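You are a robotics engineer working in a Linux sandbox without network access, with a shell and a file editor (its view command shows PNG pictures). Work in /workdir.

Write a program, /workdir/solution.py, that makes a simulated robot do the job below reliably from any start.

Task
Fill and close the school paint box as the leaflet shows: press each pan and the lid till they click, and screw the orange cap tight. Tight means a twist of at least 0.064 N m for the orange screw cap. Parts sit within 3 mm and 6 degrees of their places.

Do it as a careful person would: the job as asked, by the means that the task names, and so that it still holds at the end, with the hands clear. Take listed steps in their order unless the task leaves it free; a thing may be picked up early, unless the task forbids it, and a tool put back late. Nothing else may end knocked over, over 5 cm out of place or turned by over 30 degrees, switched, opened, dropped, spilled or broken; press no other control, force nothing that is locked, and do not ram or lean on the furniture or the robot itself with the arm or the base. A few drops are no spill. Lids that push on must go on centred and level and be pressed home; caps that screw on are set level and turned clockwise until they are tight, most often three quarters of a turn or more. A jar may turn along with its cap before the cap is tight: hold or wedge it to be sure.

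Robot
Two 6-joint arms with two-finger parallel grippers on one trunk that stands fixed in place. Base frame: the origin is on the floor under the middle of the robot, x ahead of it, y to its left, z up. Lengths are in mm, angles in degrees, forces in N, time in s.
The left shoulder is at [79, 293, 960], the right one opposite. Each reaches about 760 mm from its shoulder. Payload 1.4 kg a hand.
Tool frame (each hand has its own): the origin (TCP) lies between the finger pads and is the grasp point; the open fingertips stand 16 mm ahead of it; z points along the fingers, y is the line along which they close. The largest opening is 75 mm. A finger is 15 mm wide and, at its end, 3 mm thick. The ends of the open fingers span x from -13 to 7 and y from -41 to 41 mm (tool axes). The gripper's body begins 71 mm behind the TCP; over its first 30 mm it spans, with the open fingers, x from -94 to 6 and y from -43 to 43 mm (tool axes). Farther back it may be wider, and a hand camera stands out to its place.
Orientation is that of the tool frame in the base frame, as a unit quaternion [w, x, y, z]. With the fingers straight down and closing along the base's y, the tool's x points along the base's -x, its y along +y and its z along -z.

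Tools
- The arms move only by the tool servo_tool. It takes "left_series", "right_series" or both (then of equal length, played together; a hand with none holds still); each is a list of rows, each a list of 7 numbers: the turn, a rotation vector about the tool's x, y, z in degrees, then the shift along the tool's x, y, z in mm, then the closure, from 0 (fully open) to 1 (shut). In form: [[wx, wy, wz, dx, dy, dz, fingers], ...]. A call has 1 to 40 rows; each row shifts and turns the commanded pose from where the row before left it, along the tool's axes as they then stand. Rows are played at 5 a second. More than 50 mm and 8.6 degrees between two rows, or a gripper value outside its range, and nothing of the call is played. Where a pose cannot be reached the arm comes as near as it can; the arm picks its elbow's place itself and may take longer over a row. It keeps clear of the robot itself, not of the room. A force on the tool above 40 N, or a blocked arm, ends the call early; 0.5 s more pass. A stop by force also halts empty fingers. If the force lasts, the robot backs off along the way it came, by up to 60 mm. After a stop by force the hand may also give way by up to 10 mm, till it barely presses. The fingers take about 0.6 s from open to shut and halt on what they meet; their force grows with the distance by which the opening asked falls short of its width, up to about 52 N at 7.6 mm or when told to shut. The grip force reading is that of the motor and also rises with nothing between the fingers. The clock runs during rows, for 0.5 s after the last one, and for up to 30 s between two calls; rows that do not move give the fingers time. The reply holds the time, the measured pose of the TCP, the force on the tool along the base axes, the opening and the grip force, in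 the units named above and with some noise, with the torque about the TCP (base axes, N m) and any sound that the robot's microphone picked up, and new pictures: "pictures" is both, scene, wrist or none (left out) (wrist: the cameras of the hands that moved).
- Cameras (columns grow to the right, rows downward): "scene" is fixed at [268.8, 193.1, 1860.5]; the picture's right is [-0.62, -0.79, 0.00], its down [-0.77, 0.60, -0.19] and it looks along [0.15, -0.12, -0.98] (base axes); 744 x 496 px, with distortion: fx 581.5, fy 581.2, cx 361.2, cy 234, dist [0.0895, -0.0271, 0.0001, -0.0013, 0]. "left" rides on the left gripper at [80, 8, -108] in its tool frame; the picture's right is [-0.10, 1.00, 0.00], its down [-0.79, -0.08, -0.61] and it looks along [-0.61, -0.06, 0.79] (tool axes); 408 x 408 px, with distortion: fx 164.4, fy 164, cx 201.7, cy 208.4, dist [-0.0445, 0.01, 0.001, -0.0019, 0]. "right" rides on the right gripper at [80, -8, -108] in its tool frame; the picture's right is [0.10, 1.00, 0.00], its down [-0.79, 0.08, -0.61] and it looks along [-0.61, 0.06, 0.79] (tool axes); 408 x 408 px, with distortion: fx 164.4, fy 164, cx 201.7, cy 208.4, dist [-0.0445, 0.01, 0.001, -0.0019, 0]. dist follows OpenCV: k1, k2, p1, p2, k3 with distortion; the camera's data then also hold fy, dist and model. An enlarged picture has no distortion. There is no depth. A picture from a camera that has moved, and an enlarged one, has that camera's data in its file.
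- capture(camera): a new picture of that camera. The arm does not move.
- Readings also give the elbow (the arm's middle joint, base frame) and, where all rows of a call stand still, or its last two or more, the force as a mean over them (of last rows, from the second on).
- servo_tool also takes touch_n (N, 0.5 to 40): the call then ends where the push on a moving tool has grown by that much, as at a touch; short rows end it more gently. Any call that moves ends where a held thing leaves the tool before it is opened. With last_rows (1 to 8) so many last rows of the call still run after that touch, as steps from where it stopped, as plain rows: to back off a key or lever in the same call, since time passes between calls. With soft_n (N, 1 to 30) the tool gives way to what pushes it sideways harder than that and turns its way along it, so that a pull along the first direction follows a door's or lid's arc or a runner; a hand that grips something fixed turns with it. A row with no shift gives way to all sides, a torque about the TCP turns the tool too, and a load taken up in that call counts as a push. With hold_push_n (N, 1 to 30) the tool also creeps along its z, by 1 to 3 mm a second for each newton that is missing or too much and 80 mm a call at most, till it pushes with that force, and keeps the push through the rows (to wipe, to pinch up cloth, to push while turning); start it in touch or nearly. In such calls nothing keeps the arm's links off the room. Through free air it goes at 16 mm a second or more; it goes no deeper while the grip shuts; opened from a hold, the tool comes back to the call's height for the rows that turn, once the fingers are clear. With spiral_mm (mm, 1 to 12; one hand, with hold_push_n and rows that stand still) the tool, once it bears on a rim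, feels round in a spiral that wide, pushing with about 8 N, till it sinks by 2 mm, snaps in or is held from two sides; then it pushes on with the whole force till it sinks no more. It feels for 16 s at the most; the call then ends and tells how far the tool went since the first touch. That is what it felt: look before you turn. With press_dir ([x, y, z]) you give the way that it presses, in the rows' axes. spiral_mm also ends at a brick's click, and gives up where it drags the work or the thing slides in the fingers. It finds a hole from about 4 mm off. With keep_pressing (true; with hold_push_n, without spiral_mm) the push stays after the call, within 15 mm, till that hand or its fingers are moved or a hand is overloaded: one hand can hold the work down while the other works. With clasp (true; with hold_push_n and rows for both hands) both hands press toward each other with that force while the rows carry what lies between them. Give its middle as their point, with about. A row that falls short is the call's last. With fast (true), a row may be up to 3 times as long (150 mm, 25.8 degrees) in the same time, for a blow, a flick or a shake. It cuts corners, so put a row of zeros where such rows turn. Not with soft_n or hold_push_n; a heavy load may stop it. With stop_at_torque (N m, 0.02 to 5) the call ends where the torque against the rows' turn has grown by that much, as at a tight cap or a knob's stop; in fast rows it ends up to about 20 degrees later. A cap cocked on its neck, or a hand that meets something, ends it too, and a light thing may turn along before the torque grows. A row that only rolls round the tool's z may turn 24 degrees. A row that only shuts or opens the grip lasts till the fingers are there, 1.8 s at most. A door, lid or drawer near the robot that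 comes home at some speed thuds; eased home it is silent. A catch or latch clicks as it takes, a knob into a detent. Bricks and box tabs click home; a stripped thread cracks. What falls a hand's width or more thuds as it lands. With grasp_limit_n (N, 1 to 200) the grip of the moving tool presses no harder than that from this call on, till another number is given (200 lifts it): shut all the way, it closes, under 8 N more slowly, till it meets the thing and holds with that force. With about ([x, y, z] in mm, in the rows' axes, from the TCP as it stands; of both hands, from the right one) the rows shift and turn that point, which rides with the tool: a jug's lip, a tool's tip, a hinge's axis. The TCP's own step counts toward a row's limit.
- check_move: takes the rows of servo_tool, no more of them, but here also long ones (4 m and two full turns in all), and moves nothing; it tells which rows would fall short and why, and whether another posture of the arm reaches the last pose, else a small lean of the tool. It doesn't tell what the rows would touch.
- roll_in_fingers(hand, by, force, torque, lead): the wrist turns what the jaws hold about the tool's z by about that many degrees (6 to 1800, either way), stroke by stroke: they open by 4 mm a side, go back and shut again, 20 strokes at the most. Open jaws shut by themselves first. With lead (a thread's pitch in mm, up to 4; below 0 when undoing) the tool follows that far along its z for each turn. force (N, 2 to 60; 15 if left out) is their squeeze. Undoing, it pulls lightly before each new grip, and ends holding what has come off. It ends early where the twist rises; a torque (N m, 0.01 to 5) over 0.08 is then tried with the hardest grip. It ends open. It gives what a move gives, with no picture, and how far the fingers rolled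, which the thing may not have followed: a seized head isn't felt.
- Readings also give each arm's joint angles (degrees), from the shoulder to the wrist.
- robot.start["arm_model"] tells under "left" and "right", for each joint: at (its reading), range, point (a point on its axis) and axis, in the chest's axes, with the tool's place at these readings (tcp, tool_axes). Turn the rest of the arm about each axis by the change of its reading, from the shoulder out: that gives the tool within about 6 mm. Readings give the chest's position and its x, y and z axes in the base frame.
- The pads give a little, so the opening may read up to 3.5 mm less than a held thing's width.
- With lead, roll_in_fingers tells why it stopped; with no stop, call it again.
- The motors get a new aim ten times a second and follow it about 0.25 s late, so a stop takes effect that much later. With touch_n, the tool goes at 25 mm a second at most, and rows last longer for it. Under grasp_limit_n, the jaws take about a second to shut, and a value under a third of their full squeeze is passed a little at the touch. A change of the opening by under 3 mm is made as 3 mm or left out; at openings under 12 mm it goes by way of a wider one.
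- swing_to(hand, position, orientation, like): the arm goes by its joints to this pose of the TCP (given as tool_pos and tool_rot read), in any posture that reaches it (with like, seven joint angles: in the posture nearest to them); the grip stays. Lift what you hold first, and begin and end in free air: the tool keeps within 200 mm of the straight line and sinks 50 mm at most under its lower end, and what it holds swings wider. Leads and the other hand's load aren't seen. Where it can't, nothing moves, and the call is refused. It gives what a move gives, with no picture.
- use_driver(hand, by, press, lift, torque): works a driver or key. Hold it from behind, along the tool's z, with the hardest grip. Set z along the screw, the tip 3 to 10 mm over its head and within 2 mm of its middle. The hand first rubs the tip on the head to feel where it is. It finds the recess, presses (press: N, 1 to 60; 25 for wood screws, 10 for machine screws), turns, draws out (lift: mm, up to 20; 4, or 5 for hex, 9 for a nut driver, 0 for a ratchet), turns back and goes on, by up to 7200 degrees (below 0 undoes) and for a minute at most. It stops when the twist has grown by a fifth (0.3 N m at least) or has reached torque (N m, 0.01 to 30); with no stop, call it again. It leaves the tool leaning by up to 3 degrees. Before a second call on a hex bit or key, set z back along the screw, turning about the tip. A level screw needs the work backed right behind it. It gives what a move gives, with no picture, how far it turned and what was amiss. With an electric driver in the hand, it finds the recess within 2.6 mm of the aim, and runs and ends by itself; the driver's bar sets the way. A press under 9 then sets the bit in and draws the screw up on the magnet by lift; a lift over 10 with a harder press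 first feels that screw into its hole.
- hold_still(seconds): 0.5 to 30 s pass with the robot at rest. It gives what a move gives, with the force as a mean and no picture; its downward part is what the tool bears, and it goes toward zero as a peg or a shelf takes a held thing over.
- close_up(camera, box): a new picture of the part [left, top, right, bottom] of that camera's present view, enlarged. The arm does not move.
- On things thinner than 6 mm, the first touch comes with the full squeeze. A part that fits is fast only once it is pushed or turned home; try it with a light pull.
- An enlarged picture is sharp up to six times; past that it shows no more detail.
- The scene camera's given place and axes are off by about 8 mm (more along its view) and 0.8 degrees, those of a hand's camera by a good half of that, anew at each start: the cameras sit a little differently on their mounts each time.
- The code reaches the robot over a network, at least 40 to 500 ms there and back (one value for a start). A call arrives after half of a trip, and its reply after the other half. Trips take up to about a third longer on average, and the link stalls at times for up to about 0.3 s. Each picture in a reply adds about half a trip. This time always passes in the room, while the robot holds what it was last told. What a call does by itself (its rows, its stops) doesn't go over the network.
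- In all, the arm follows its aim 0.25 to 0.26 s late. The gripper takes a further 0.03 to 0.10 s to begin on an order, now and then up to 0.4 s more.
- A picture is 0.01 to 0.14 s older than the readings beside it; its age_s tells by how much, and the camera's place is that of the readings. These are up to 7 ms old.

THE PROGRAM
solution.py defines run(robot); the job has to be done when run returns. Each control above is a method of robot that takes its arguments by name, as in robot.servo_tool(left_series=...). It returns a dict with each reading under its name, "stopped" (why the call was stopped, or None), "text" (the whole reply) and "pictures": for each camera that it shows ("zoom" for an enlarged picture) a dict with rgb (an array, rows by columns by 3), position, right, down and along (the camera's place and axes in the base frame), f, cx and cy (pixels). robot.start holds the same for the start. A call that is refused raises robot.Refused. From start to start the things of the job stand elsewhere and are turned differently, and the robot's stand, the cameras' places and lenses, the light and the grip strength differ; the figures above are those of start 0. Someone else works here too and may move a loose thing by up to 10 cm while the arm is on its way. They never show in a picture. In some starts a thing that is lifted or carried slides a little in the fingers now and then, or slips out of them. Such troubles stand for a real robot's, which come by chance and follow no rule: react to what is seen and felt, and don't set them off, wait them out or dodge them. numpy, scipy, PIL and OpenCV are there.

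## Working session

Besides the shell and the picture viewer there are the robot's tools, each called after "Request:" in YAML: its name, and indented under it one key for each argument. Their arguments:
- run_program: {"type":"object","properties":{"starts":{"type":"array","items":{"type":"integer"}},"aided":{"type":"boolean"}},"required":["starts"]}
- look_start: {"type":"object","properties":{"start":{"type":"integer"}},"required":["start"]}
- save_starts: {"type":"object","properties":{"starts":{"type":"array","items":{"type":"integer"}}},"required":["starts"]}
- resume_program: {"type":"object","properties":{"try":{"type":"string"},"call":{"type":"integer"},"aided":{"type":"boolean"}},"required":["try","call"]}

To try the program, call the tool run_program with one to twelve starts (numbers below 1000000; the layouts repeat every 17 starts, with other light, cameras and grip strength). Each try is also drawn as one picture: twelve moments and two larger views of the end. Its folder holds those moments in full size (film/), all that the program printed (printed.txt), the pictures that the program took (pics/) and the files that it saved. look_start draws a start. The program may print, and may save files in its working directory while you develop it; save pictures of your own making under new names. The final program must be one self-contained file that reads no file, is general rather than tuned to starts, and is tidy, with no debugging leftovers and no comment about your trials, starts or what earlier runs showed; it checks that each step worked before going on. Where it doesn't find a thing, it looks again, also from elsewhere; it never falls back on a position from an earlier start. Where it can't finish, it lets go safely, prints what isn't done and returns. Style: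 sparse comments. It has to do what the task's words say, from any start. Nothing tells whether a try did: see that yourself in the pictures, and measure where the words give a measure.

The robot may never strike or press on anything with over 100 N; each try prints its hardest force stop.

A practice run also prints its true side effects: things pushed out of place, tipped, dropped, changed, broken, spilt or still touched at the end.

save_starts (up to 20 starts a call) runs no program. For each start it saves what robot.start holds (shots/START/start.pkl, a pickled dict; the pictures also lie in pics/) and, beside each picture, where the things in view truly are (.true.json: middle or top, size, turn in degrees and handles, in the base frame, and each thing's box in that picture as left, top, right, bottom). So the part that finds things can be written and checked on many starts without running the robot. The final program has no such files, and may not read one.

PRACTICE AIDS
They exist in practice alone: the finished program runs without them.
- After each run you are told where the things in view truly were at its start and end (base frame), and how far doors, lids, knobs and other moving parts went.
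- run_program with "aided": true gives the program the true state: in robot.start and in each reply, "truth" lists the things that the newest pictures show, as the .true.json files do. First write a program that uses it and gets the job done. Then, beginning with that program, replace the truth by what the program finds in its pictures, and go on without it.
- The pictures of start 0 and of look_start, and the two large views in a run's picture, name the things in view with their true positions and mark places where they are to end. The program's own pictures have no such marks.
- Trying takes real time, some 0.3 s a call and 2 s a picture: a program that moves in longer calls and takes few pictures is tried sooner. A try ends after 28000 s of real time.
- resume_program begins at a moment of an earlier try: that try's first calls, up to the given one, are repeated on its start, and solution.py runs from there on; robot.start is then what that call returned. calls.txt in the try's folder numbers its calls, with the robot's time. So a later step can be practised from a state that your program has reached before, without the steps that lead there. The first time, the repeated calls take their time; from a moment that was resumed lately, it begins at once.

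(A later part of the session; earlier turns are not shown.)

Request:
run_program:
  starts: [277,288,290,291,292,293,294,295,296,297,298,299]
  aided: true

```text
start 277: the program ran to its end; ended at 2214 s after 1332 calls; force stops 0; side effects: none; picture: runs/047_start277/film.png
truly, at the start (base frame, mm): paint brush middle [350.0, 370.0, 764.0], turned -90.0 degrees; yellow dabber middle [294.0, 227.0, 761.0], turned -33.0 degrees; green eraser middle [307.0, 153.0, 759.0], turned 25.0 degrees; square water well middle [251.0, 290.0, 758.0], turned -1.0 degrees; white paint pan middle [238.0, -143.0, 747.0], turned -42.0 degrees; yellow paint pan middle [363.0, -236.0, 759.0], turned 21.0 degrees; orange paint pan middle [497.0, -99.0, 759.0], turned 52.0 degrees; red paint pan middle [410.0, -95.0, 759.0], turned -90.0 degrees; pink paint pan middle [434.0, -223.0, 759.0], turned 150.0 degrees; purple paint pan middle [500.0, -163.0, 759.0], turned -28.0 degrees; blue paint pan middle [237.0, -200.0, 747.0], turned 154.0 degrees; teal paint pan middle [341.0, -323.0, 759.0], turned -96.0 degrees; green paint pan middle [284.0, -184.0, 759.0], turned -88.0 degrees; brown paint pan middle [241.0, -255.0, 747.0], turned 65.0 degrees; grey paint pan middle [306.0, -251.0, 759.0], turned -147.0 degrees; black paint pan middle [402.0, -290.0, 759.0], turned -115.0 degrees
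truly, at the end (base frame, mm): paint brush middle [373.0, 120.0, 768.0], turned -90.0 degrees; yellow dabber middle [417.0, 3.0, 765.0], turned -91.0 degrees; green eraser middle [374.0, 2.0, 763.0], turned 91.0 degrees; square water well middle [464.0, 3.0, 768.0], turned -2.0 degrees; white paint pan middle [468.0, 187.0, 764.0], turned -90.0 degrees; yellow paint pan middle [468.0, 159.0, 764.0], turned -90.0 degrees; orange paint pan middle [468.0, 131.0, 764.0], turned 89.0 degrees; red paint pan middle [468.0, 103.0, 764.0], turned -90.0 degrees; pink paint pan middle [468.0, 75.0, 764.0], turned -90.0 degrees; purple paint pan middle [468.0, 47.0, 764.0], turned 90.0 degrees; blue paint pan middle [412.0, 187.0, 764.0], turned -90.0 degrees; teal paint pan middle [412.0, 159.0, 764.0], turned -91.0 degrees; green paint pan middle [412.0, 131.0, 764.0], turned 90.0 degrees; brown paint pan middle [412.0, 103.0, 764.0], turned 90.0 degrees; grey paint pan middle [412.0, 75.0, 764.0], turned -90.0 degrees; black paint pan middle [412.0, 47.0, 764.0], turned -91.0 degrees
[954] TEST DROP green pan 0.8 [-39.6 -21.9  38.7]
[960] SETBACK green pan test drop insert transfer advance
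[1781] TEST DROP brush 0.35 [-68.6 191.7  45.5]
[1790] SETBACK brush test drop insert transfer advance
[1936] SETBACK eraser the part may not be in its place transfer advance persist
done 18 cpu 89 clicks 13 mem [211, 204]

start 288: the program ran to its end; ended at 1951 s after 1469 calls; force stops 0; side effects: none; picture: runs/047_start288/film.png
truly, at the start (base frame, mm): paint brush middle [400.0, 370.0, 764.0], turned -90.0 degrees; yellow dabber middle [304.0, 462.0, 756.0], turned 26.0 degrees; green eraser middle [350.0, 523.0, 754.0], turned 110.0 degrees; square water well middle [361.0, 328.0, 764.0], turned 13.0 degrees; white paint pan middle [423.0, -240.0, 759.0], turned -155.0 degrees; yellow paint pan middle [578.0, -270.0, 759.0], turned 11.0 degrees; orange paint pan middle [465.0, -89.0, 759.0], turned -38.0 degrees; red paint pan middle [338.0, -86.0, 759.0], turned -59.0 degrees; pink paint pan middle [477.0, -237.0, 759.0], turned -26.0 degrees; purple paint pan middle [401.0, -100.0, 759.0], turned 129.0 degrees; blue paint pan middle [294.0, -299.0, 747.0], turned 43.0 degrees; teal paint pan middle [530.0, -298.0, 759.0], turned 86.0 degrees; green paint pan middle [577.0, -331.0, 757.0], turned 158.0 degrees; brown paint pan middle [515.0, -108.0, 759.0], turned -145.0 degrees; grey paint pan middle [381.0, -318.0, 759.0], turned -69.0 degrees; black paint pan middle [323.0, -246.0, 759.0], turned -31.0 degrees
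truly, at the end (base frame, mm): paint brush middle [401.0, 370.0, 764.0], turned -90.0 degrees; yellow dabber middle [304.0, 462.0, 756.0], turned 26.0 degrees; green eraser middle [350.0, 525.0, 754.0], turned 108.0 degrees; square water well middle [516.0, 2.0, 768.0], turned 90.0 degrees; white paint pan middle [519.0, 186.0, 764.0], turned 90.0 degrees; yellow paint pan middle [519.0, 158.0, 764.0], turned -90.0 degrees; orange paint pan middle [519.0, 130.0, 764.0], turned -90.0 degrees; red paint pan middle [519.0, 102.0, 764.0], turned -90.0 degrees; pink paint pan middle [518.0, 74.0, 764.0], turned 90.0 degrees; purple paint pan middle [518.0, 46.0, 764.0], turned 90.0 degrees; blue paint pan middle [463.0, 186.0, 764.0], turned 90.0 degrees; teal paint pan middle [463.0, 158.0, 764.0], turned 90.0 degrees; green paint pan middle [463.0, 130.0, 764.0], turned -90.0 degrees; brown paint pan middle [463.0, 102.0, 764.0], turned -91.0 degrees; grey paint pan middle [462.0, 74.0, 764.0], turned 90.0 degrees; black paint pan middle [462.0, 46.0, 764.0], turned 90.0 degrees
Stopped: the cap does not get tight. Not done: cap, brush, eraser, dabber, lid

done 13 cpu 59 clicks 12 mem [197, 197]

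start 290: the program ran to its end; ended at 1805 s after 1385 calls; force stops 0; side effects: none; picture: runs/047_start290/film.png
truly, at the start (base frame, mm): paint brush middle [451.0, 420.0, 764.0], turned -90.0 degrees; yellow dabber middle [399.0, 570.0, 755.0], turned -172.0 degrees; green eraser middle [375.0, 137.0, 759.0], turned -165.0 degrees; square water well middle [390.0, 407.0, 764.0], turned -165.0 degrees; white paint pan middle [491.0, -272.0, 759.0], turned 150.0 degrees; yellow paint pan middle [435.0, -44.0, 759.0], turned 104.0 degrees; orange paint pan middle [595.0, -109.0, 759.0], turned -90.0 degrees; red paint pan middle [581.0, -269.0, 759.0], turned -2.0 degrees; pink paint pan middle [627.0, -270.0, 759.0], turned -171.0 degrees; purple paint pan middle [347.0, -155.0, 747.0], turned -12.0 degrees; blue paint pan middle [443.0, -126.0, 759.0], turned -170.0 degrees; teal paint pan middle [497.0, -68.0, 759.0], turned -66.0 degrees; green paint pan middle [347.0, -257.0, 751.0], turned 151.0 degrees; brown paint pan middle [550.0, -57.0, 759.0], turned 127.0 degrees; grey paint pan middle [540.0, -178.0, 759.0], turned 114.0 degrees; black paint pan middle [341.0, -81.0, 747.0], turned -149.0 degrees
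truly, at the end (base frame, mm): paint brush middle [474.0, 168.0, 768.0], turned -90.0 degrees; yellow dabber middle [517.0, 51.0, 765.0], turned 90.0 degrees; green eraser middle [475.0, 52.0, 763.0], turned 90.0 degrees; square water well middle [565.0, 52.0, 768.0], turned 179.0 degrees; white paint pan middle [569.0, 236.0, 764.0], turned 90.0 degrees; yellow paint pan middle [568.0, 208.0, 764.0], turned 90.0 degrees; orange paint pan middle [568.0, 180.0, 764.0], turned 90.0 degrees; red paint pan middle [568.0, 152.0, 764.0], turned -90.0 degrees; pink paint pan middle [568.0, 124.0, 764.0], turned -90.0 degrees; purple paint pan middle [568.0, 96.0, 764.0], turned -90.0 degrees; blue paint pan middle [513.0, 236.0, 764.0], turned 90.0 degrees; teal paint pan middle [512.0, 208.0, 764.0], turned -90.0 degrees; green paint pan middle [512.0, 180.0, 764.0], turned 90.0 degrees; brown paint pan middle [512.0, 152.0, 764.0], turned 89.0 degrees; grey paint pan middle [512.0, 124.0, 764.0], turned -90.0 degrees; black paint pan middle [512.0, 96.0, 764.0], turned 89.0 degrees
[527] TEST DROP red pan 0.9 [27.1 -0.3 40.7]
[532] SETBACK red pan test drop insert transfer advance
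[922] SETBACK green pan something is in the way transfer advance persist
[930] SETBACK green pan something is in the way transfer advance persist
[939] SETBACK green pan something is in the way transfer advance persist
[1242] SETBACK cap the part is not where it was take transfer advance
[1599] TEST DROP eraser 0.5 [-101.5  -45.6   36.5]
[1607] SETBACK eraser test drop insert transfer advance
done 18 cpu 73 clicks 13 mem [214, 198]

start 291: the program ran to its end; ended at 1781 s after 1393 calls; force stops 3, the hardest at 40 N; side effects: none; picture: runs/047_start291/film.png
truly, at the start (base frame, mm): paint brush middle [501.0, 320.0, 764.0], turned -90.0 degrees; yellow dabber middle [499.0, 447.0, 761.0], turned 114.0 degrees; green eraser middle [424.0, 358.0, 759.0], turned 86.0 degrees; square water well middle [444.0, 259.0, 764.0], turned -54.0 degrees; white paint pan middle [565.0, -373.0, 759.0], turned -141.0 degrees; yellow paint pan middle [671.0, -213.0, 759.0], turned -154.0 degrees; orange paint pan middle [649.0, -387.0, 754.0], turned 2.0 degrees; red paint pan middle [648.0, -145.0, 759.0], turned -33.0 degrees; pink paint pan middle [670.0, -323.0, 759.0], turned -52.0 degrees; purple paint pan middle [438.0, -254.0, 759.0], turned -29.0 degrees; blue paint pan middle [441.0, -172.0, 759.0], turned -18.0 degrees; teal paint pan middle [579.0, -294.0, 759.0], turned 16.0 degrees; green paint pan middle [391.0, -308.0, 747.0], turned -121.0 degrees; brown paint pan middle [506.0, -224.0, 759.0], turned -131.0 degrees; grey paint pan middle [388.0, -211.0, 747.0], turned 32.0 degrees; black paint pan middle [449.0, -382.0, 756.0], turned -42.0 degrees
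truly, at the end (base frame, mm): paint brush middle [501.0, 320.0, 764.0], turned -90.0 degrees; yellow dabber middle [499.0, 447.0, 761.0], turned 114.0 degrees; green eraser middle [424.0, 358.0, 759.0], turned 85.0 degrees; square water well middle [444.0, 259.0, 764.0], turned -54.0 degrees; white paint pan middle [619.0, 136.0, 764.0], turned -90.0 degrees; yellow paint pan middle [619.0, 108.0, 764.0], turned -91.0 degrees; orange paint pan middle [619.0, 80.0, 764.0], turned 90.0 degrees; red paint pan middle [619.0, 52.0, 764.0], turned -90.0 degrees; pink paint pan middle [619.0, 24.0, 764.0], turned -91.0 degrees; purple paint pan middle [619.0, -4.0, 764.0], turned -90.0 degrees; blue paint pan middle [563.0, 136.0, 763.0], turned 90.0 degrees; teal paint pan middle [563.0, 108.0, 764.0], turned 90.0 degrees; green paint pan middle [526.0, 56.0, 763.0], turned -90.0 degrees; brown paint pan middle [506.0, -224.0, 759.0], turned -131.0 degrees; grey paint pan middle [563.0, 79.0, 763.0], turned 90.0 degrees; black paint pan middle [449.0, -385.0, 755.0], turned -49.0 degrees
Stopped: the green pan does not go in. Not done: green pan, brown pan, grey pan, black pan, water well, cap, brush, eraser, dabber, lid
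[446] SETBACK orange pan the part is not where it was take transfer advance
[523]  poke orange pan
[798]  inserted pink pan False [  58.  -342.8   -4.3    0.    -0.1   38.3]
[946] SETBACK purple pan something holds the arm up bring _drop insert
[1044]  inserted blue pan False [-107.  -189.3   -3.5    0.2    0.5  -29.9]
[1254] TEST DROP green pan 0.8 [-35.6  13.4  39.5]
[1259] SETBACK green pan test drop insert transfer advance
[1326]  poke green pan
done 8 cpu 96 clicks 8 mem [200, 193]

start 292: the program ran to its end; ended at 505 s after 270 calls; force stops 0; side effects: none; picture: runs/047_start292/film.png
truly, at the start (base frame, mm): paint brush middle [501.0, 270.0, 764.0], turned -90.0 degrees; yellow dabber middle [402.0, 292.0, 754.0], turned 103.0 degrees; green eraser middle [483.0, 423.0, 754.0], turned 96.0 degrees; square water well middle [696.0, 47.0, 764.0], turned -44.0 degrees; white paint pan middle [582.0, -188.0, 759.0], turned -104.0 degrees; yellow paint pan middle [559.0, -279.0, 759.0], turned -170.0 degrees; orange paint pan middle [643.0, -386.0, 759.0], turned -88.0 degrees; red paint pan middle [429.0, -197.0, 759.0], turned 27.0 degrees; pink paint pan middle [399.0, -323.0, 747.0], turned -151.0 degrees; purple paint pan middle [630.0, -214.0, 759.0], turned -34.0 degrees; blue paint pan middle [630.0, -285.0, 759.0], turned 158.0 degrees; teal paint pan middle [681.0, -312.0, 759.0], turned -117.0 degrees; green paint pan middle [476.0, -227.0, 759.0], turned -96.0 degrees; brown paint pan middle [519.0, -266.0, 759.0], turned 7.0 degrees; grey paint pan middle [423.0, -376.0, 759.0], turned -166.0 degrees; black paint pan middle [525.0, -189.0, 759.0], turned -91.0 degrees
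truly, at the end (base frame, mm): paint brush middle [501.0, 270.0, 764.0], turned -90.0 degrees; yellow dabber middle [402.0, 292.0, 754.0], turned 103.0 degrees; green eraser middle [483.0, 423.0, 754.0], turned 96.0 degrees; square water well middle [735.0, 48.0, 752.0], turned -78.0 degrees; white paint pan middle [582.0, -188.0, 759.0], turned -104.0 degrees; yellow paint pan middle [559.0, -279.0, 759.0], turned -170.0 degrees; orange paint pan middle [643.0, -386.0, 759.0], turned -88.0 degrees; red paint pan middle [429.0, -197.0, 759.0], turned 27.0 degrees; pink paint pan middle [399.0, -323.0, 747.0], turned -151.0 degrees; purple paint pan middle [630.0, -214.0, 759.0], turned -34.0 degrees; blue paint pan middle [630.0, -285.0, 759.0], turned 158.0 degrees; teal paint pan middle [681.0, -312.0, 759.0], turned -117.0 degrees; green paint pan middle [476.0, -227.0, 759.0], turned -96.0 degrees; brown paint pan middle [519.0, -266.0, 759.0], turned 7.0 degrees; grey paint pan middle [423.0, -376.0, 759.0], turned -166.0 degrees; black paint pan middle [525.0, -189.0, 759.0], turned -91.0 degrees
Stopped: the water well does not go in. Not done: white pan, yellow pan, orange pan, red pan, pink pan, purple pan, blue pan, teal pan, green pan, brown pan, grey pan, black pan, water well, cap, brush, eraser, dabber, lid
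[284] SETBACK 0 the fingers missed the part transfer clear_away persist
[320] SETBACK 0 no hand can take the part to its place take transfer clear_away
[331] SETBACK 0 no hand can take the part to its place take transfer clear_away
[341] SETBACK 0 no hand can take the part to its place take transfer clear_away
[350] SETBACK 0 no hand can take the part to its place take transfer clear_away
[360] SETBACK 0 no hand can take the part to its place take transfer clear_away
[371] SETBACK 0 no hand can take the part to its place take transfer clear_away
[381] SETBACK 0 no hand can take the part to its place take transfer clear_away
done 0 cpu 91 clicks 0 mem [184, 183]

start 293: the program ran to its end; ended at 1649 s after 1355 calls; force stops 0; side effects: none; picture: runs/047_start293/film.png
truly, at the start (base frame, mm): paint brush middle [401.0, 270.0, 764.0], turned -90.0 degrees; yellow dabber middle [397.0, 429.0, 753.0], turned 159.0 degrees; green eraser middle [463.0, 205.0, 759.0], turned 124.0 degrees; square water well middle [259.0, 213.0, 752.0], turned 169.0 degrees; white paint pan middle [331.0, -279.0, 759.0], turned -14.0 degrees; yellow paint pan middle [377.0, -282.0, 759.0], turned 40.0 degrees; orange paint pan middle [487.0, -336.0, 759.0], turned 138.0 degrees; red paint pan middle [511.0, -268.0, 759.0], turned 135.0 degrees; pink paint pan middle [288.0, -410.0, 747.0], turned 122.0 degrees; purple paint pan middle [366.0, -189.0, 759.0], turned -70.0 degrees; blue paint pan middle [489.0, -203.0, 759.0], turned 13.0 degrees; teal paint pan middle [468.0, -423.0, 759.0], turned 149.0 degrees; green paint pan middle [312.0, -363.0, 756.0], turned 101.0 degrees; brown paint pan middle [561.0, -424.0, 759.0], turned 75.0 degrees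; grey paint pan middle [421.0, -202.0, 759.0], turned 12.0 degrees; black paint pan middle [303.0, -192.0, 747.0], turned 162.0 degrees
truly, at the end (base frame, mm): paint brush middle [423.0, 18.0, 768.0], turned -89.0 degrees; yellow dabber middle [468.0, -97.0, 765.0], turned 90.0 degrees; green eraser middle [424.0, -97.0, 763.0], turned 90.0 degrees; square water well middle [515.0, -98.0, 768.0], turned 178.0 degrees; white paint pan middle [518.0, 86.0, 764.0], turned -90.0 degrees; yellow paint pan middle [518.0, 58.0, 764.0], turned 90.0 degrees; orange paint pan middle [518.0, 30.0, 764.0], turned 90.0 degrees; red paint pan middle [518.0, 2.0, 764.0], turned 90.0 degrees; pink paint pan middle [518.0, -26.0, 764.0], turned 90.0 degrees; purple paint pan middle [518.0, -54.0, 764.0], turned -90.0 degrees; blue paint pan middle [462.0, 86.0, 764.0], turned -90.0 degrees; teal paint pan middle [462.0, 58.0, 764.0], turned -90.0 degrees; green paint pan middle [462.0, 30.0, 764.0], turned -90.0 degrees; brown paint pan middle [462.0, 2.0, 764.0], turned 90.0 degrees; grey paint pan middle [462.0, -26.0, 764.0], turned 90.0 degrees; black paint pan middle [462.0, -54.0, 764.0], turned -90.0 degrees
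[264] SETBACK white pan the part is not where it was take transfer advance
[464] TEST DROP red pan 0.9 [ 41.3 -15.   40.6]
[468] SETBACK red pan test drop insert transfer advance
[1010]  inserted water well False [-145.8  105.7   -0.2  -29.9 -110.9  110. ]
[1357] TEST DROP eraser 0.5 [-32.3  63.8  38.1]
[1365] SETBACK eraser test drop insert transfer advance
[1393] SETBACK eraser the part is not where it was take transfer advance
[1421] SETBACK eraser the part is not where it was take transfer advance
done 18 cpu 79 clicks 13 mem [207, 207]

start 294: the program ran to its end; ended at 899 s after 636 calls; force stops 0; side effects: none; picture: runs/047_start294/film.png
truly, at the start (base frame, mm): paint brush middle [351.0, 370.0, 764.0], turned -90.0 degrees; yellow dabber middle [294.0, 227.0, 761.0], turned -33.0 degrees; green eraser middle [307.0, 153.0, 759.0], turned 25.0 degrees; square water well middle [251.0, 290.0, 758.0], turned -1.0 degrees; white paint pan middle [238.0, -143.0, 747.0], turned -42.0 degrees; yellow paint pan middle [363.0, -236.0, 759.0], turned 21.0 degrees; orange paint pan middle [497.0, -99.0, 759.0], turned 52.0 degrees; red paint pan middle [410.0, -95.0, 759.0], turned -90.0 degrees; pink paint pan middle [434.0, -223.0, 759.0], turned 150.0 degrees; purple paint pan middle [500.0, -163.0, 759.0], turned -28.0 degrees; blue paint pan middle [237.0, -200.0, 747.0], turned 154.0 degrees; teal paint pan middle [341.0, -323.0, 759.0], turned -96.0 degrees; green paint pan middle [284.0, -184.0, 759.0], turned -88.0 degrees; brown paint pan middle [241.0, -255.0, 747.0], turned 65.0 degrees; grey paint pan middle [306.0, -251.0, 759.0], turned -147.0 degrees; black paint pan middle [402.0, -290.0, 759.0], turned -115.0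 degrees
truly, at the end (base frame, mm): paint brush middle [351.0, 370.0, 764.0], turned -90.0 degrees; yellow dabber middle [294.0, 227.0, 761.0], turned -33.0 degrees; green eraser middle [307.0, 153.0, 759.0], turned 25.0 degrees; square water well middle [251.0, 290.0, 758.0], turned -1.0 degrees; white paint pan middle [468.0, 186.0, 764.0], turned -90.0 degrees; yellow paint pan middle [468.0, 158.0, 764.0], turned 90.0 degrees; orange paint pan middle [468.0, 130.0, 764.0], turned 89.0 degrees; red paint pan middle [468.0, 102.0, 764.0], turned -90.0 degrees; pink paint pan middle [468.0, 74.0, 764.0], turned -90.0 degrees; purple paint pan middle [468.0, 46.0, 764.0], turned 90.0 degrees; blue paint pan middle [412.0, 186.0, 764.0], turned -90.0 degrees; teal paint pan middle [412.0, 158.0, 764.0], turned -90.0 degrees; green paint pan middle [420.0, 115.0, 768.0], turned -79.0 degrees; brown paint pan middle [241.0, -255.0, 747.0], turned 65.0 degrees; grey paint pan middle [306.0, -251.0, 759.0], turned -147.0 degrees; black paint pan middle [402.0, -290.0, 759.0], turned -115.0 degrees
Stopped: the green pan does not go in. Not done: green pan, brown pan, grey pan, black pan, water well, cap, brush, eraser, dabber, lid
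[687] TEST DROP green pan 0.9 [-26.6   8.8  40.3]
[692] SETBACK green pan test drop insert transfer advance
[715] SETBACK green pan no hand can take the part to its place take transfer advance
[728] SETBACK green pan no hand can take the part to its place take transfer advance
[738] SETBACK green pan no hand can take the part to its place take transfer advance
[747] SETBACK green pan no hand can take the part to its place take transfer advance
[757] SETBACK green pan no hand can take the part to its place take transfer advance
[766] SETBACK green pan no hand can take the part to its place take transfer advance
done 8 cpu 79 clicks 8 mem [183, 175]

start 295: the program ran to its end; ended at 2468 s after 1690 calls; force stops 0; side effects: none; picture: runs/047_start295/film.png
truly, at the start (base frame, mm): paint brush middle [501.0, 370.0, 764.0], turned -90.0 degrees; yellow dabber middle [426.0, 514.0, 758.0], turned -58.0 degrees; green eraser middle [460.0, 225.0, 759.0], turned -103.0 degrees; square water well middle [461.0, 372.0, 764.0], turned -107.0 degrees; white paint pan middle [525.0, -292.0, 759.0], turned 57.0 degrees; yellow paint pan middle [466.0, -299.0, 759.0], turned 92.0 degrees; orange paint pan middle [649.0, -241.0, 759.0], turned 117.0 degrees; red paint pan middle [586.0, -86.0, 759.0], turned 155.0 degrees; pink paint pan middle [523.0, -150.0, 759.0], turned -6.0 degrees; purple paint pan middle [572.0, -218.0, 759.0], turned 55.0 degrees; blue paint pan middle [579.0, -138.0, 759.0], turned -99.0 degrees; teal paint pan middle [422.0, -235.0, 759.0], turned -62.0 degrees; green paint pan middle [482.0, -96.0, 759.0], turned 47.0 degrees; brown paint pan middle [662.0, -102.0, 759.0], turned -69.0 degrees; grey paint pan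 middle [650.0, -166.0, 759.0], turned 69.0 degrees; black paint pan middle [424.0, -157.0, 759.0], turned -116.0 degrees
truly, at the end (base frame, mm): paint brush middle [522.0, 118.0, 768.0], turned -90.0 degrees; yellow dabber middle [567.0, 1.0, 765.0], turned -90.0 degrees; green eraser middle [524.0, 1.0, 763.0], turned -90.0 degrees; square water well middle [615.0, 2.0, 768.0], turned 178.0 degrees; white paint pan middle [618.0, 186.0, 764.0], turned 90.0 degrees; yellow paint pan middle [618.0, 158.0, 764.0], turned 90.0 degrees; orange paint pan middle [618.0, 130.0, 764.0], turned -90.0 degrees; red paint pan middle [618.0, 102.0, 764.0], turned 90.0 degrees; pink paint pan middle [618.0, 74.0, 764.0], turned -90.0 degrees; purple paint pan middle [618.0, 46.0, 764.0], turned 90.0 degrees; blue paint pan middle [562.0, 186.0, 764.0], turned 90.0 degrees; teal paint pan middle [562.0, 158.0, 764.0], turned 90.0 degrees; green paint pan middle [562.0, 130.0, 764.0], turned 90.0 degrees; brown paint pan middle [562.0, 102.0, 764.0], turned 90.0 degrees; grey paint pan middle [562.0, 74.0, 764.0], turned 90.0 degrees; black paint pan middle [562.0, 46.0, 764.0], turned -90.0 degrees
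[456] SETBACK orange pan the part is not where it was take transfer advance
[882]  poke purple pan
[1455] TEST DROP water well 1.0 [ 39.  -88.   45.5]
[1461] SETBACK water well test drop insert transfer advance
[1484] replan
[1631]  inserted water well False [-6.3 -1.5  2.   0.4  1.3  0. ]
[2268] TEST DROP dabber 0.65 [-58.1  91.   39.8]
[2276] SETBACK dabber test drop insert transfer advance
done 18 cpu 90 clicks 13 mem [214, 212]

start 296: the program ran to its end; ended at 2547 s after 1430 calls; force stops 0; side effects: none; picture: runs/047_start296/film.png
truly, at the start (base frame, mm): paint brush middle [451.0, 370.0, 764.0], turned -90.0 degrees; yellow dabber middle [532.0, 274.0, 761.0], turned -117.0 degrees; green eraser middle [391.0, 500.0, 759.0], turned -128.0 degrees; square water well middle [350.0, 266.0, 758.0], turned -166.0 degrees; white paint pan middle [397.0, -348.0, 751.0], turned 41.0 degrees; yellow paint pan middle [462.0, -272.0, 759.0], turned 178.0 degrees; orange paint pan middle [388.0, -120.0, 759.0], turned 100.0 degrees; red paint pan middle [546.0, -108.0, 759.0], turned 151.0 degrees; pink paint pan middle [483.0, -214.0, 759.0], turned -147.0 degrees; purple paint pan middle [594.0, -209.0, 759.0], turned -84.0 degrees; blue paint pan middle [466.0, -125.0, 759.0], turned -108.0 degrees; teal paint pan middle [564.0, -255.0, 759.0], turned -122.0 degrees; green paint pan middle [542.0, -200.0, 759.0], turned 62.0 degrees; brown paint pan middle [510.0, -308.0, 759.0], turned 109.0 degrees; grey paint pan middle [374.0, -210.0, 759.0], turned 47.0 degrees; black paint pan middle [340.0, -264.0, 747.0], turned 33.0 degrees
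truly, at the end (base frame, mm): paint brush middle [473.0, 117.0, 768.0], turned -90.0 degrees; yellow dabber middle [518.0, 1.0, 765.0], turned -90.0 degrees; green eraser middle [475.0, 1.0, 763.0], turned -90.0 degrees; square water well middle [565.0, 2.0, 768.0], turned 178.0 degrees; white paint pan middle [568.0, 186.0, 764.0], turned -90.0 degrees; yellow paint pan middle [568.0, 158.0, 764.0], turned 90.0 degrees; orange paint pan middle [568.0, 130.0, 764.0], turned 90.0 degrees; red paint pan middle [568.0, 102.0, 764.0], turned -90.0 degrees; pink paint pan middle [568.0, 74.0, 764.0], turned -89.0 degrees; purple paint pan middle [568.0, 46.0, 764.0], turned -90.0 degrees; blue paint pan middle [512.0, 186.0, 764.0], turned -90.0 degrees; teal paint pan middle [512.0, 158.0, 764.0], turned -90.0 degrees; green paint pan middle [512.0, 130.0, 764.0], turned 90.0 degrees; brown paint pan middle [512.0, 102.0, 764.0], turned -90.0 degrees; grey paint pan middle [512.0, 74.0, 764.0], turned 90.0 degrees; black paint pan middle [512.0, 46.0, 764.0], turned 89.0 degrees
[2387] TEST DROP lid 0.65 [-16.4 125.5  81.1]
[2394] SETBACK lid test drop insert transfer advance
done 18 cpu 75 clicks 13 mem [209, 204]

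start 297: the program ran to its end; ended at 5034 s after 3900 calls; force stops 0; side effects: none; picture: runs/047_start297/film.png
truly, at the start (base frame, mm): paint brush middle [451.0, 320.0, 764.0], turned -90.0 degrees; yellow dabber middle [404.0, 464.0, 758.0], turned 65.0 degrees; green eraser middle [377.0, 237.0, 759.0], turned 113.0 degrees; square water well middle [407.0, 88.0, 764.0], turned -151.0 degrees; white paint pan middle [536.0, -346.0, 759.0], turned -45.0 degrees; yellow paint pan middle [355.0, -261.0, 747.0], turned 165.0 degrees; orange paint pan middle [598.0, -243.0, 759.0], turned -90.0 degrees; red paint pan middle [510.0, -145.0, 759.0], turned -90.0 degrees; pink paint pan middle [623.0, -335.0, 759.0], turned -7.0 degrees; purple paint pan middle [528.0, -220.0, 759.0], turned 85.0 degrees; blue paint pan middle [432.0, -246.0, 759.0], turned 150.0 degrees; teal paint pan middle [557.0, -266.0, 759.0], turned -180.0 degrees; green paint pan middle [343.0, -201.0, 747.0], turned 95.0 degrees; brown paint pan middle [608.0, -179.0, 759.0], turned 31.0 degrees; grey paint pan middle [351.0, -346.0, 747.0], turned -21.0 degrees; black paint pan middle [410.0, -162.0, 759.0], turned 128.0 degrees
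truly, at the end (base frame, mm): paint brush middle [451.0, 320.0, 764.0], turned -90.0 degrees; yellow dabber middle [404.0, 465.0, 757.0], turned 68.0 degrees; green eraser middle [377.0, 237.0, 759.0], turned 113.0 degrees; square water well middle [567.0, -46.0, 768.0], turned 0.0 degrees; white paint pan middle [569.0, 137.0, 764.0], turned -90.0 degrees; yellow paint pan middle [569.0, 109.0, 764.0], turned 90.0 degrees; orange paint pan middle [569.0, 81.0, 764.0], turned 90.0 degrees; red paint pan middle [569.0, 53.0, 764.0], turned 90.0 degrees; pink paint pan middle [569.0, 25.0, 764.0], turned 90.0 degrees; purple paint pan middle [569.0, -3.0, 764.0], turned 90.0 degrees; blue paint pan middle [513.0, 137.0, 764.0], turned -90.0 degrees; teal paint pan middle [513.0, 109.0, 764.0], turned 90.0 degrees; green paint pan middle [513.0, 81.0, 764.0], turned 90.0 degrees; brown paint pan middle [513.0, 53.0, 763.0], turned 89.0 degrees; grey paint pan middle [513.0, 25.0, 764.0], turned 90.0 degrees; black paint pan middle [513.0, -3.0, 764.0], turned -90.0 degrees
Stopped: the cap does not go in. Not done: cap, brush, eraser, dabber, lid
[737]   !! left ['grip', 'let_go', 'release'] ["left hand out of reach, approached as far as the arm can: row 
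[927]   !! right ['follow', 'travel', 'bring'] ['stopped in row 27 (right hand): the held thing left the tool;
[927] SETBACK teal pan stopped in row 27 (right hand): the held thing left the tool follow travel bring
[1214] TEST DROP grey pan 0.9 [-30.6 -53.   39.6]
[1219] SETBACK grey pan test drop insert transfer advance
[1272]   !! left ['follow', 'let_go', 'release'] ['heard: pop']
[1276]  poke grey pan
[1369]  inserted water well False [-157.1  136.    -3.     0.2    0.4   28.4]
done 13 cpu 207 clicks 12 mem [366, 359]

start 298: the program ran to its end; ended at 2310 s after 1414 calls; force stops 0; side effects: none; picture: runs/047_start298/film.png
truly, at the start (base frame, mm): paint brush middle [451.0, 270.0, 764.0], turned -90.0 degrees; yellow dabber middle [384.0, 391.0, 761.0], turned -119.0 degrees; green eraser middle [580.0, 157.0, 759.0], turned 76.0 degrees; square water well middle [381.0, 289.0, 764.0], turned 21.0 degrees; white paint pan middle [518.0, -421.0, 759.0], turned 11.0 degrees; yellow paint pan middle [352.0, -188.0, 747.0], turned -33.0 degrees; orange paint pan middle [607.0, -272.0, 759.0], turned -134.0 degrees; red paint pan middle [351.0, -415.0, 747.0], turned 17.0 degrees; pink paint pan middle [573.0, -350.0, 759.0], turned -114.0 degrees; purple paint pan middle [446.0, -216.0, 759.0], turned 89.0 degrees; blue paint pan middle [437.0, -326.0, 759.0], turned -180.0 degrees; teal paint pan middle [521.0, -370.0, 759.0], turned 6.0 degrees; green paint pan middle [547.0, -254.0, 759.0], turned 17.0 degrees; brown paint pan middle [625.0, -196.0, 759.0], turned -5.0 degrees; grey paint pan middle [498.0, -265.0, 759.0], turned -91.0 degrees; black paint pan middle [338.0, -330.0, 747.0], turned -35.0 degrees
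truly, at the end (base frame, mm): paint brush middle [474.0, 17.0, 768.0], turned -90.0 degrees; yellow dabber middle [517.0, -99.0, 765.0], turned 90.0 degrees; green eraser middle [475.0, -99.0, 763.0], turned 90.0 degrees; square water well middle [565.0, -98.0, 768.0], turned 178.0 degrees; white paint pan middle [569.0, 86.0, 764.0], turned -90.0 degrees; yellow paint pan middle [569.0, 58.0, 764.0], turned -90.0 degrees; orange paint pan middle [569.0, 30.0, 764.0], turned -90.0 degrees; red paint pan middle [569.0, 2.0, 764.0], turned 90.0 degrees; pink paint pan middle [568.0, -26.0, 764.0], turned -90.0 degrees; purple paint pan middle [568.0, -54.0, 764.0], turned -91.0 degrees; blue paint pan middle [513.0, 86.0, 764.0], turned -90.0 degrees; teal paint pan middle [513.0, 58.0, 764.0], turned 90.0 degrees; green paint pan middle [513.0, 30.0, 764.0], turned 88.0 degrees; brown paint pan middle [513.0, 2.0, 764.0], turned 90.0 degrees; grey paint pan middle [512.0, -26.0, 764.0], turned -91.0 degrees; black paint pan middle [512.0, -54.0, 764.0], turned 89.0 degrees
[535]   !! right ['grip', 'let_go', 'release'] ["right hand out of reach, approached as far as the arm can: ro
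[540]  poke orange pan
[561] SETBACK orange pan the part does not click advance persist fit_in
[709] SETBACK red pan the part is not where it was take transfer advance
[907]  poke purple pan
[1175] TEST DROP green pan 0.5 [-58.3  25.9  38.3]
[1181] SETBACK green pan test drop insert transfer advance
[1265]  poke green pan
done 18 cpu 87 clicks 13 mem [211, 200]

start 299: the program ran to its end; ended at 2235 s after 1675 calls; force stops 0; side effects: none; picture: runs/047_start299/film.png
truly, at the start (base frame, mm): paint brush middle [451.0, 420.0, 764.0], turned -90.0 degrees; yellow dabber middle [362.0, 543.0, 758.0], turned 168.0 degrees; green eraser middle [365.0, 409.0, 758.0], turned 151.0 degrees; square water well middle [388.0, 119.0, 764.0], turned -129.0 degrees; white paint pan middle [498.0, -270.0, 759.0], turned 94.0 degrees; yellow paint pan middle [559.0, -135.0, 759.0], turned -111.0 degrees; orange paint pan middle [631.0, -55.0, 759.0], turned 60.0 degrees; red paint pan middle [347.0, -156.0, 747.0], turned 95.0 degrees; pink paint pan middle [590.0, -260.0, 759.0], turned 93.0 degrees; purple paint pan middle [602.0, -177.0, 759.0], turned 91.0 degrees; blue paint pan middle [348.0, -35.0, 747.0], turned -131.0 degrees; teal paint pan middle [556.0, -190.0, 759.0], turned 17.0 degrees; green paint pan middle [458.0, -39.0, 759.0], turned -41.0 degrees; brown paint pan middle [528.0, -60.0, 759.0], turned 54.0 degrees; grey paint pan middle [477.0, -196.0, 759.0], turned 57.0 degrees; black paint pan middle [371.0, -218.0, 759.0], turned 151.0 degrees
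truly, at the end (base frame, mm): paint brush middle [473.0, 168.0, 768.0], turned -90.0 degrees; yellow dabber middle [519.0, 52.0, 765.0], turned 90.0 degrees; green eraser middle [477.0, 52.0, 763.0], turned 90.0 degrees; square water well middle [566.0, 52.0, 768.0], turned 90.0 degrees; white paint pan middle [569.0, 236.0, 764.0], turned 90.0 degrees; yellow paint pan middle [569.0, 208.0, 764.0], turned -90.0 degrees; orange paint pan middle [569.0, 180.0, 764.0], turned 90.0 degrees; red paint pan middle [569.0, 152.0, 764.0], turned 90.0 degrees; pink paint pan middle [569.0, 124.0, 764.0], turned -90.0 degrees; purple paint pan middle [569.0, 96.0, 764.0], turned 90.0 degrees; blue paint pan middle [513.0, 236.0, 764.0], turned -91.0 degrees; teal paint pan middle [513.0, 208.0, 764.0], turned -90.0 degrees; green paint pan middle [513.0, 180.0, 764.0], turned -90.0 degrees; brown paint pan middle [513.0, 152.0, 764.0], turned -90.0 degrees; grey paint pan middle [513.0, 124.0, 764.0], turned 90.0 degrees; black paint pan middle [513.0, 96.0, 764.0], turned 89.0 degrees
[779]  poke purple pan
[967] TEST DROP green pan 0.5 [-41.2 -68.7  37.3]
[972] SETBACK green pan test drop insert transfer advance
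[1379]  poke black pan
[1792] TEST DROP brush 0.9 [-55.4  53.1  50.1]
[1800] SETBACK brush test drop insert transfer advance
[1969] SETBACK dabber the part may not be in its place transfer advance persist
[2028] SETBACK dabber the part may not be in its place transfer advance persist
done 18 cpu 82 clicks 13 mem [216, 208]
```

```bash
cd /workdir; w(){ echo "--- $1"; awk -F'[[|]' -v a=$2 -v b=$3 '$2>=a && $2<=b' runs/047_start$1/trace.txt | grep -v 'box [lr] ' | cut -c1-$4; }; grep -n "===== cap" runs/047_start288/trace.txt; sed -n '/===== cap/,$p' runs/047_start288/trace.txt | grep -v 'box [lr] \|hold \|slid\|!!' | cut -c1-130 | head -70; w 292 255 335 170
```

```text
473:[1152|309] ===== cap cpu 49 [190, 190]
[1152|309] ===== cap cpu 49 [190, 190]
[1152|309] plan left at [-149.1  293.4    5.9] w 31.7 tilt 22 cost 1.0 g [-0.   4.4 15.6] askew 0 margin 25
[1161|310]    track find<take 0.9 63 [-0.   0.   0.4  0.1  0.4  0. ] open 47.2
[1165|311]    track find<take 0.86 64 [-0.6  1.3  0.3  0.1  0.2  0. ] open 47.2
[1170|312]    track find<take 0.86 64 [ 0.1 -0.4  0.2  0.1  0.1 -0. ] open 47.2
[1174|313]  taken 30.5 paint []
[1174|313]  bring _drop [ 39. -88.  59.] tilt 23 up [0. 0. 1.]
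[1188|317]   offset line_up [-3.8 -1.3 -3.   0.1  0.6 -0.4] F [-0.3 -0.7  0.4]
[1192|319]   offset line_up [-1.2 -2.1  0.6 -0.1  0.4 -0. ] F [-5.4  2.7  0.5]
[1195|321]   offset line_up [-0.9  0.  -1.9  0.1  0.1 -0. ] F [-0.7  0.4  0.7]
[1198|323]   offset line_up [ 0.5  0.1  0.8 -0.  -0.  -0. ] F [-0.8  1.2  0.6]
[1202|325]   offset feel_in [-0.2  0.6 -0.6  0.1  0.1  0.1] F [-2.1  1.9  2.8]
[1202|325]   let_go 41.7 [-2.1  1.9  2.8] [4. 3. 0.] at [ 34.7 -87.6  46.1] yaw -15 w 30.5
[1209|327]    seat cap 1 0.95 50 [ 0.2 -0.2  0.6  0.   0.2 -0. ]
[1209|327]  inserted cap True [0. 0. 0. 0. 0. 0.]
[1209|327]  stroke left 40 23 [-4.3 -1.1 41.7]
[1211|329]    seat cap 1 0.95 50 [ 0.6 -0.1  1.6 -0.1  0.4 -0. ]
[1242|330]   turned (False, 39) 30.9 [-2.2  0.4  1.1] [-1. -4.  9.]
[1242|330]   let_go 50.0 [-2.2  0.4  1.1] [-1. -4.  9.] at [ 38.  -83.3  38.5] yaw -82 w 30.9
[1250|332]    seat cap 1 0.95 50 [ 0.9 -0.5  1.7 -0.2  0.5 -0. ]
[1266|333]   turned (False, 0) 34.6 [ 1.1 -1.7 -0.3] [ 4.  0. -7.]
[1266|333]   let_go 50.0 [ 1.1 -1.7 -0.3] [ 4.  0. -7.] at [ 33.4 -88.1  38.1] yaw 15 w 34.6
[1271|335]    seat cap 1 0.94 50 [ 0.6 -0.1  1.4 -0.3  0.4  0. ]
[1285|336]   turned (False, 0) 34.8 [-3.7  2.8 -0.7] [-4. -1. -3.]
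[1285|336]   let_go 50.0 [-3.7  2.8 -0.7] [-4. -1. -3.] at [ 33.1 -88.6  38.4] yaw 15 w 34.8
[1290|338]    seat cap 1 0.94 50 [ 0.6 -0.4  1.4 -0.2  0.4 -0. ]
[1318|339]   turned (False, 39) 30.9 [-0.9  0.8  1.9] [-3. -6.  5.]
[1318|339]   let_go 50.0 [-0.9  0.8  1.9] [-3. -6.  5.] at [ 39.  -85.6  42.1] yaw -82 w 30.9
[1325|341]    seat cap 1 0.95 50 [ 0.6 -0.2  1.2 -0.2  0.4 -0. ]
[1354|342]   turned (False, 39) 30.7 [-2.   1.   1.9] [ 0. -2.  4.]
[1354|342]   let_go 50.0 [-2.   1.   1.9] [ 0. -2.  4.] at [ 38.3 -82.8  39.5] yaw -82 w 30.7
[1361|344]    seat cap 1 0.94 50 [ 0.5 -0.3  0.6 -0.2  0.4 -0. ]
[1388|345]   turned (False, 39) 30.2 [-1.9  0.2  2.3] [-3. -6.  2.]
[1388|345]   let_go 50.0 [-1.9  0.2  2.3] [-3. -6.  2.] at [ 38.2 -82.7  39.2] yaw -82 w 30.2
[1394|347]    seat cap 1 0.94 50 [ 0.5 -0.2  0.1 -0.3  0.6 -0. ]
[1422|348]   turned (False, 39) 29.8 [-1.   0.3  2.9] [-3.  0.  5.]
[1422|348]   let_go 50.0 [-1.   0.3  2.9] [-3.  0.  5.] at [ 38.1 -84.8  44.7] yaw -82 w 29.8
[1429|350]    seat cap 1 0.94 50 [ 0.4 -0.2 -0.3 -0.3  0.6 -0. ]
[1456|351]   turned (True, 28) 30.2 [ 2.6 -1.6  1.3] [ 2. -3.  3.]
[1456|351]   let_go 50.0 [ 2.6 -1.6  1.3] [ 2. -3.  3.] at [ 36.2 -83.8  39.5] yaw -55 w 30.2
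[1462|353]    seat cap 1 0.95 50 [ 0.1  0.2 -0.9 -0.3  0.6  0. ]
[1475|354]   turned (True, 1) 30.9 [-2.3  1.4  0.9] [-3. -4.  6.]
[1475|354]   let_go 50.0 [-2.3  1.4  0.9] [-3. -4.  6.] at [ 34.5 -88.5  40.7] yaw 12 w 30.9
[1480|356]    seat cap 1 0.95 50 [ 0.2  0.2 -0.8 -0.2  0.8  0. ]
[1496|357]   turned (True, 7) 30.1 [-2.4  2.3  1.3] [-4. -4.  5.]
[1496|357]   let_go 50.0 [-2.4  2.3  1.3] [-4. -4.  5.] at [ 34.8 -86.9  41.7] yaw -2 w 30.1
[1501|359]    seat cap 1 0.95 50 [ 0.1  0.  -0.8 -0.2  0.6  0. ]
[1508|360]   turned (False, 0) 34.5 [ 1.9  0.2 -0.4] [-5.  8. -4.]
[1508|360]   let_go 50.0 [ 1.9  0.2 -0.4] [-5.  8. -4.] at [ 32.4 -89.2  38.4] yaw 15 w 34.5
[1514|362]    seat cap 1 0.92 50 [ 0.2 -0.1 -0.7 -0.2  0.7  0. ]
[1534|363]   turned (True, 7) 29.9 [ 6.2 -5.  -0.5] [9. 1. 5.]
[1534|363]   let_go 50.0 [ 6.2 -5.  -0.5] [9. 1. 5.] at [ 33.4 -89.5  40.6] yaw -3 w 29.9
[1539|365]    seat cap 1 0.94 50 [ 0.1  0.  -0.9 -0.2  0.6  0. ]
[1554|366]   turned (True, 6) 29.9 [ 1.  -0.9  0.4] [-1.  1.  3.]
[1554|366]   let_go 50.0 [ 1.  -0.9  0.4] [-1.  1.  3.] at [ 34.4 -87.6  41.6] yaw -1 w 29.9
[1559|368]    seat cap 1 0.94 50 [ 0.1 -0.  -0.7 -0.2  0.6  0. ]
[1574|369]   turned (True, 2) 30.8 [ 7.8 -5.1  0.4] [-1. 10. -6.]
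[1574|369]   let_go 50.0 [ 7.8 -5.1  0.4] [-1. 10. -6.] at [ 34.3 -89.2  40.1] yaw 9 w 30.8
[1579|371]    seat cap 1 0.95 50 [ 0.1 -0.  -0.9 -0.2  0.6  0. ]
[1591|372]   turned (True, 7) 29.9 [-4.3  2.6 -0.4] [-1. -3.  1.]
[1591|372]   let_go 50.0 [-4.3  2.6 -0.4] [-1. -3.  1.] at [ 36.9 -87.9  42.5] yaw -2 w 29.9
[1596|374]    seat cap 1 0.93 50 [-0.  -0.6 -1.  -0.2  0.4 -0. ]
[1615|375]   turned (True, 7) 29.9 [-1.3  1.2  0.5] [-2.  4.  4.]
[1615|375]   let_go 50.0 [-1.3  1.2  0.5] [-2.  4.  4.] at [ 33.3 -86.6  41.6] yaw -2 w 29.9
[1620|377]    seat cap 1 0.95 50 [ 0.1  0.  -0.9 -0.3  0.7  0. ]
[1636|378]   turned (True, 1) 30.9 [-2.3  1.7 -0.4] [-2. -3.  0.]
[1636|378]   let_go 50.0 [-2.3  1.7 -0.4] [-2. -3.  0.] at [ 35.7 -87.9  41.5] yaw 12 w 30.9
[1640|380]    seat cap 1 0.94 50 [ 0.1 -0.1 -0.9 -0.3  0.6  0. ]
[1661|381]   turned (True, 7) 29.9 [-6.   4.8  0.6] [-6. -3.  0.]
[1661|381]   let_go 50.0 [-6.   4.8  0.6] [-6. -3.  0.] at [ 34.3 -87.7  41.3] yaw -2 w 29.9
--- 292
[261|70]    track find<take 0.69 80 [-0.8 -0.4  1.3  0.4 -0.4  0.3] open 48.1
[267|71]    track find<take 0.67 79 [-1.9 -0.2  0.1 -1.7 -1.2 -0.8] open 48.1
[273|72]    track find<take 0.73 77 [-5.6  8.5  0.1  3.9  2.1  7.3] open 48.1
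[279|73]    track find<take 0.66 69 [ 1.6 -4.8 -0.3 -0.5  0.4  0.3] open 48.1
[282|73]   let_go 48.0 [-3.2  1.4  0.7] [-2.  0.  0.] at [102.4  71.9  27.8] yaw -28 w 0.0
[284|73] ** SETBACK 0 the fingers missed the part transfer clear_away persist
[286|73]  look_again well [118.3  57.2  12.4]
[291|75]   identify [118.3  57.2   6. ] None
[291|75]  scan 1 ['well']
[295|77]  scan 2 ['well']
[320|83]   identify [134.5  59.7   5. ] ('well', 0.65, array([159.7,  56.4,   0.3]), 2)
[320|83] ** SETBACK 0 no hand can take the part to its place take transfer clear_away
[326|83]  look_again well [159.6  56.4   0.3]
[331|85]   identify [159.6  56.4   6. ] ('well', 0.62, array([158.1,  58. ,   1.4]), 2)
[331|85] ** SETBACK 0 no hand can take the part to its place take transfer clear_away
```

```bash
cd /workdir && sed -n '/===== cap/,$p' runs/047_start297/trace.txt | grep '\*\*\|plan\|identify\|taken\|in_box\|bring' | cut -c1-150 | head -70
```

```text
[1447|381] plan right at [-148.6  114.1    5.7] w 31.7 tilt 30 cost 1.9 g [ 0.   5.8 15. ] askew 0 margin 40
[1460|385]  taken 30.0 paint []
[1463|385] ** TEST DROP cap 0.5 [-56.3  13.1  45.6]
[1470|385] ** SETBACK cap test drop insert transfer advance
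[1486|389]   identify [-59.6  13.7  18. ] ('cap', 0.81, array([-51.2,  23.1,  11.5]), 3)
[1486|389] plan left at [-51.2  23.1  11.5] w 31.7 tilt 30 cost 11.2 g [-0.   9.8 16.9] askew 0 margin 58
[1503|395]  taken 28.9 paint []
[1503|395]  bring _drop [ 39. -88.  59.] tilt 30 up [0. 0. 1.]
[1505|396]    hold bring 0.92 43 2 [-0.3 -0.   0.5 -0.1 -0.2  0. ] open 28.9
[1642|462] **  inserted cap False [-90.3 109.5 -20.2   1.5   1.7 -10.7]
[1642|462]  bring _drop [-108.  -86.   32.] tilt 22 up [-0.   0.1  1. ]
[1645|463]    hold bring 0.93 43 4 [ 0. -0. -0. -0.  0.  0.] open 28.9
[1656|463] plan right at [-106.8  -87.     8. ] w 31.7 tilt 23 cost 1.6 g [ 0.   5.7 15. ] askew 0 margin 29
[1674|467]  taken 30.3 paint []
[1674|467]  bring _drop [ 39. -88.  59.] tilt 30 up [0. 0. 1.]
[1676|468]    hold bring 0.45 42 2 [-0.1  0.2 -0.4  0.2 -0.4 -0.1] open 30.3
[1814|534] **  inserted cap False [-145.6    3.3  -22.9    0.6    1.6  -45.1]
[1814|534]  bring _drop [-120.  -188.    35.6] tilt 12 up [0.  0.4 0.9]
[1818|535]    hold bring 0.75 41 4 [ 0.  -0.  -0.1  0.   0.  -0. ] open 30.0
[1834|537]   identify [-117.2 -191.6    6. ] ('cap', 0.93, array([-119.1, -195.6,    6.6]), 1)
[1834|537] plan right at [-119.1 -195.6    6.6] w 31.7 tilt 22 cost 2.4 g [-0.   4.4 15.6] askew 0 margin 41
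[1850|541]  taken 28.9 paint []
[1850|541]  bring _drop [ 39. -88.  59.] tilt 22 up [0. 0. 1.]
[1853|542]    hold bring 0.89 42 2 [ 0.  0. -0. -0.  0.  0.] open 28.9
[1997|612] **  inserted cap False [-158.3 -106.5  -23.6   -0.7    1.    -7.2]
[1997|612]  bring _drop [-108. -134.   32.] tilt 15 up [-0.   0.1  1. ]
[2000|613]    hold bring 0.92 42 4 [ 0.  0.  0.  0.  0. -0.] open 28.9
[2010|613] plan right at [-106.6 -134.     8. ] w 31.7 tilt 25 cost 3.2 g [-0.   5.8 15. ] askew 0 margin 49
[2024|617]  taken 28.9 paint []
[2024|617]  bring _drop [ 39. -88.  59.] tilt 29 up [0. 0. 1.]
[2028|618]    hold bring 0.9 43 2 [-0.  -0.   0.1  0.   0.1 -0. ] open 28.9
[2153|680] **  inserted cap False [-147.2  -44.9  -23.4   -1.2    1.4   75.7]
[2153|680]  bring _drop [ -54.  -212.    33.9] tilt 15 up [0.  0.3 1. ]
[2156|681]    hold bring 0.93 43 4 [ 0. -0. -0.  0. -0. -0.] open 28.5
[2174|683]   identify [ -50.8 -209.9    6. ] ('cap', 0.93, array([ -52.5, -209.5,    6.5]), 1)
[2174|683] plan right at [ -52.5 -209.5    6.5] w 31.7 tilt 31 cost 3.4 g [ 0.   5.8 15. ] askew 0 margin 25
[2195|688]  taken 29.6 paint []
[2195|688]  bring _drop [ 39. -88.  59.] tilt 29 up [0. 0. 1.]
[2200|689]    hold bring 0.92 44 2 [-0.  -0.   0.1  0.   0.1 -0. ] open 29.6
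[2335|753] **  inserted cap False [ -92.8 -120.   -23.6   -1.6    0.9   82.6]
[2335|753]  bring _drop [-108.   -86.    33.9] tilt 18 up [0.  0.3 1. ]
[2339|754]    hold bring 0.95 46 1 [ 1.2 -0.   2.4  0.1 -0.9 -0. ] open 28.9
[2357|756]   identify [-105.4  -84.1    6. ] ('cap', 0.92, array([-104.3,  -81.3,    6.7]), 1)
[2357|756] plan left at [-104.3  -81.3    6.7] w 31.7 tilt 37 cost 3.6 g [ 0.   7.  14.1] askew 0 margin 43
[2385|761]  taken 30.7 paint []
[2385|761]  bring _drop [ 39. -88.  59.] tilt 37 up [0. 0. 1.]
[2388|762]    hold bring 0.93 45 2 [-0.1  0.   0.1 -0.2 -0.4  0.2] open 30.7
[2512|824] **  inserted cap False [-142.5    7.6  -23.7    0.4    1.9   22.6]
[2512|824]  bring _drop [-108.   -44.    33.9] tilt 22 up [-0.   0.3  1. ]
[2515|825]    hold bring 0.95 45 4 [-0.  0.  0.  0. -0. -0.] open 30.7
[2538|827]   identify [-106.4  -46.     6. ] ('cap', 0.92, array([-107.5,  -41.9,    6.3]), 2)
[2538|827] plan right at [-107.5  -41.9    6.3] w 31.7 tilt 24 cost 3.9 g [ 0.   4.4 15.6] askew 0 margin 29
[2562|832]  taken 28.9 paint []
[2562|832]  bring _drop [ 39. -88.  59.] tilt 23 up [0. 0. 1.]
[2568|833]    hold bring 0.9 42 2 [-0.1  0.   0.2  0.  -0.1 -0. ] open 28.9
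[2690|891] **  inserted cap False [-147.3   46.7  -23.    -1.3    0.2   82.5]
[2690|891]  bring _drop [ -54. -212.   32.] tilt 15 up [0.  0.1 1. ]
[2694|892]    hold bring 0.93 42 4 [ 0. -0. -0.  0.  0. -0.] open 28.9
[2706|892] plan right at [ -51.8 -209.8    8. ] w 31.7 tilt 27 cost 4.8 g [ 0.   5.8 15. ] askew 0 margin 38
[2723|897]  taken 30.3 paint []
[2723|897]  bring _drop [ 39. -88.  59.] tilt 29 up [0. 0. 1.]
[2728|898]    hold bring 0.83 44 2 [ 0.2  0.  -0.1 -0.1  0.2  0.1] open 29.2
[2863|962] **  inserted cap False [ -91.1 -102.8  -23.5   -1.4    1.3   60.2]
[2863|962]  bring _drop [-108.  -44.   32.] tilt 23 up [0.  0.1 1. ]
[2867|963]    hold bring 0.94 45 4 [-0.  0.  0. -0. -0.  0.] open 28.5
[2890|965]   identify [-109.3  -40.6    6. ] None
[2902|969]   identify [-115.6  -14.3    5. ] ('cap', 0.86, array([-115.6,  -14.5,    6. ]), 1)
[2902|969] plan left at [-115.6  -14.5    6. ] w 31.7 tilt 38 cost 4.3 g [-0.   7.  14.1] askew 0 margin 32
[2919|974]  taken 30.7 paint []
[2919|974]  bring _drop [ 39. -88.  59.] tilt 37 up [0. 0. 1.]
```

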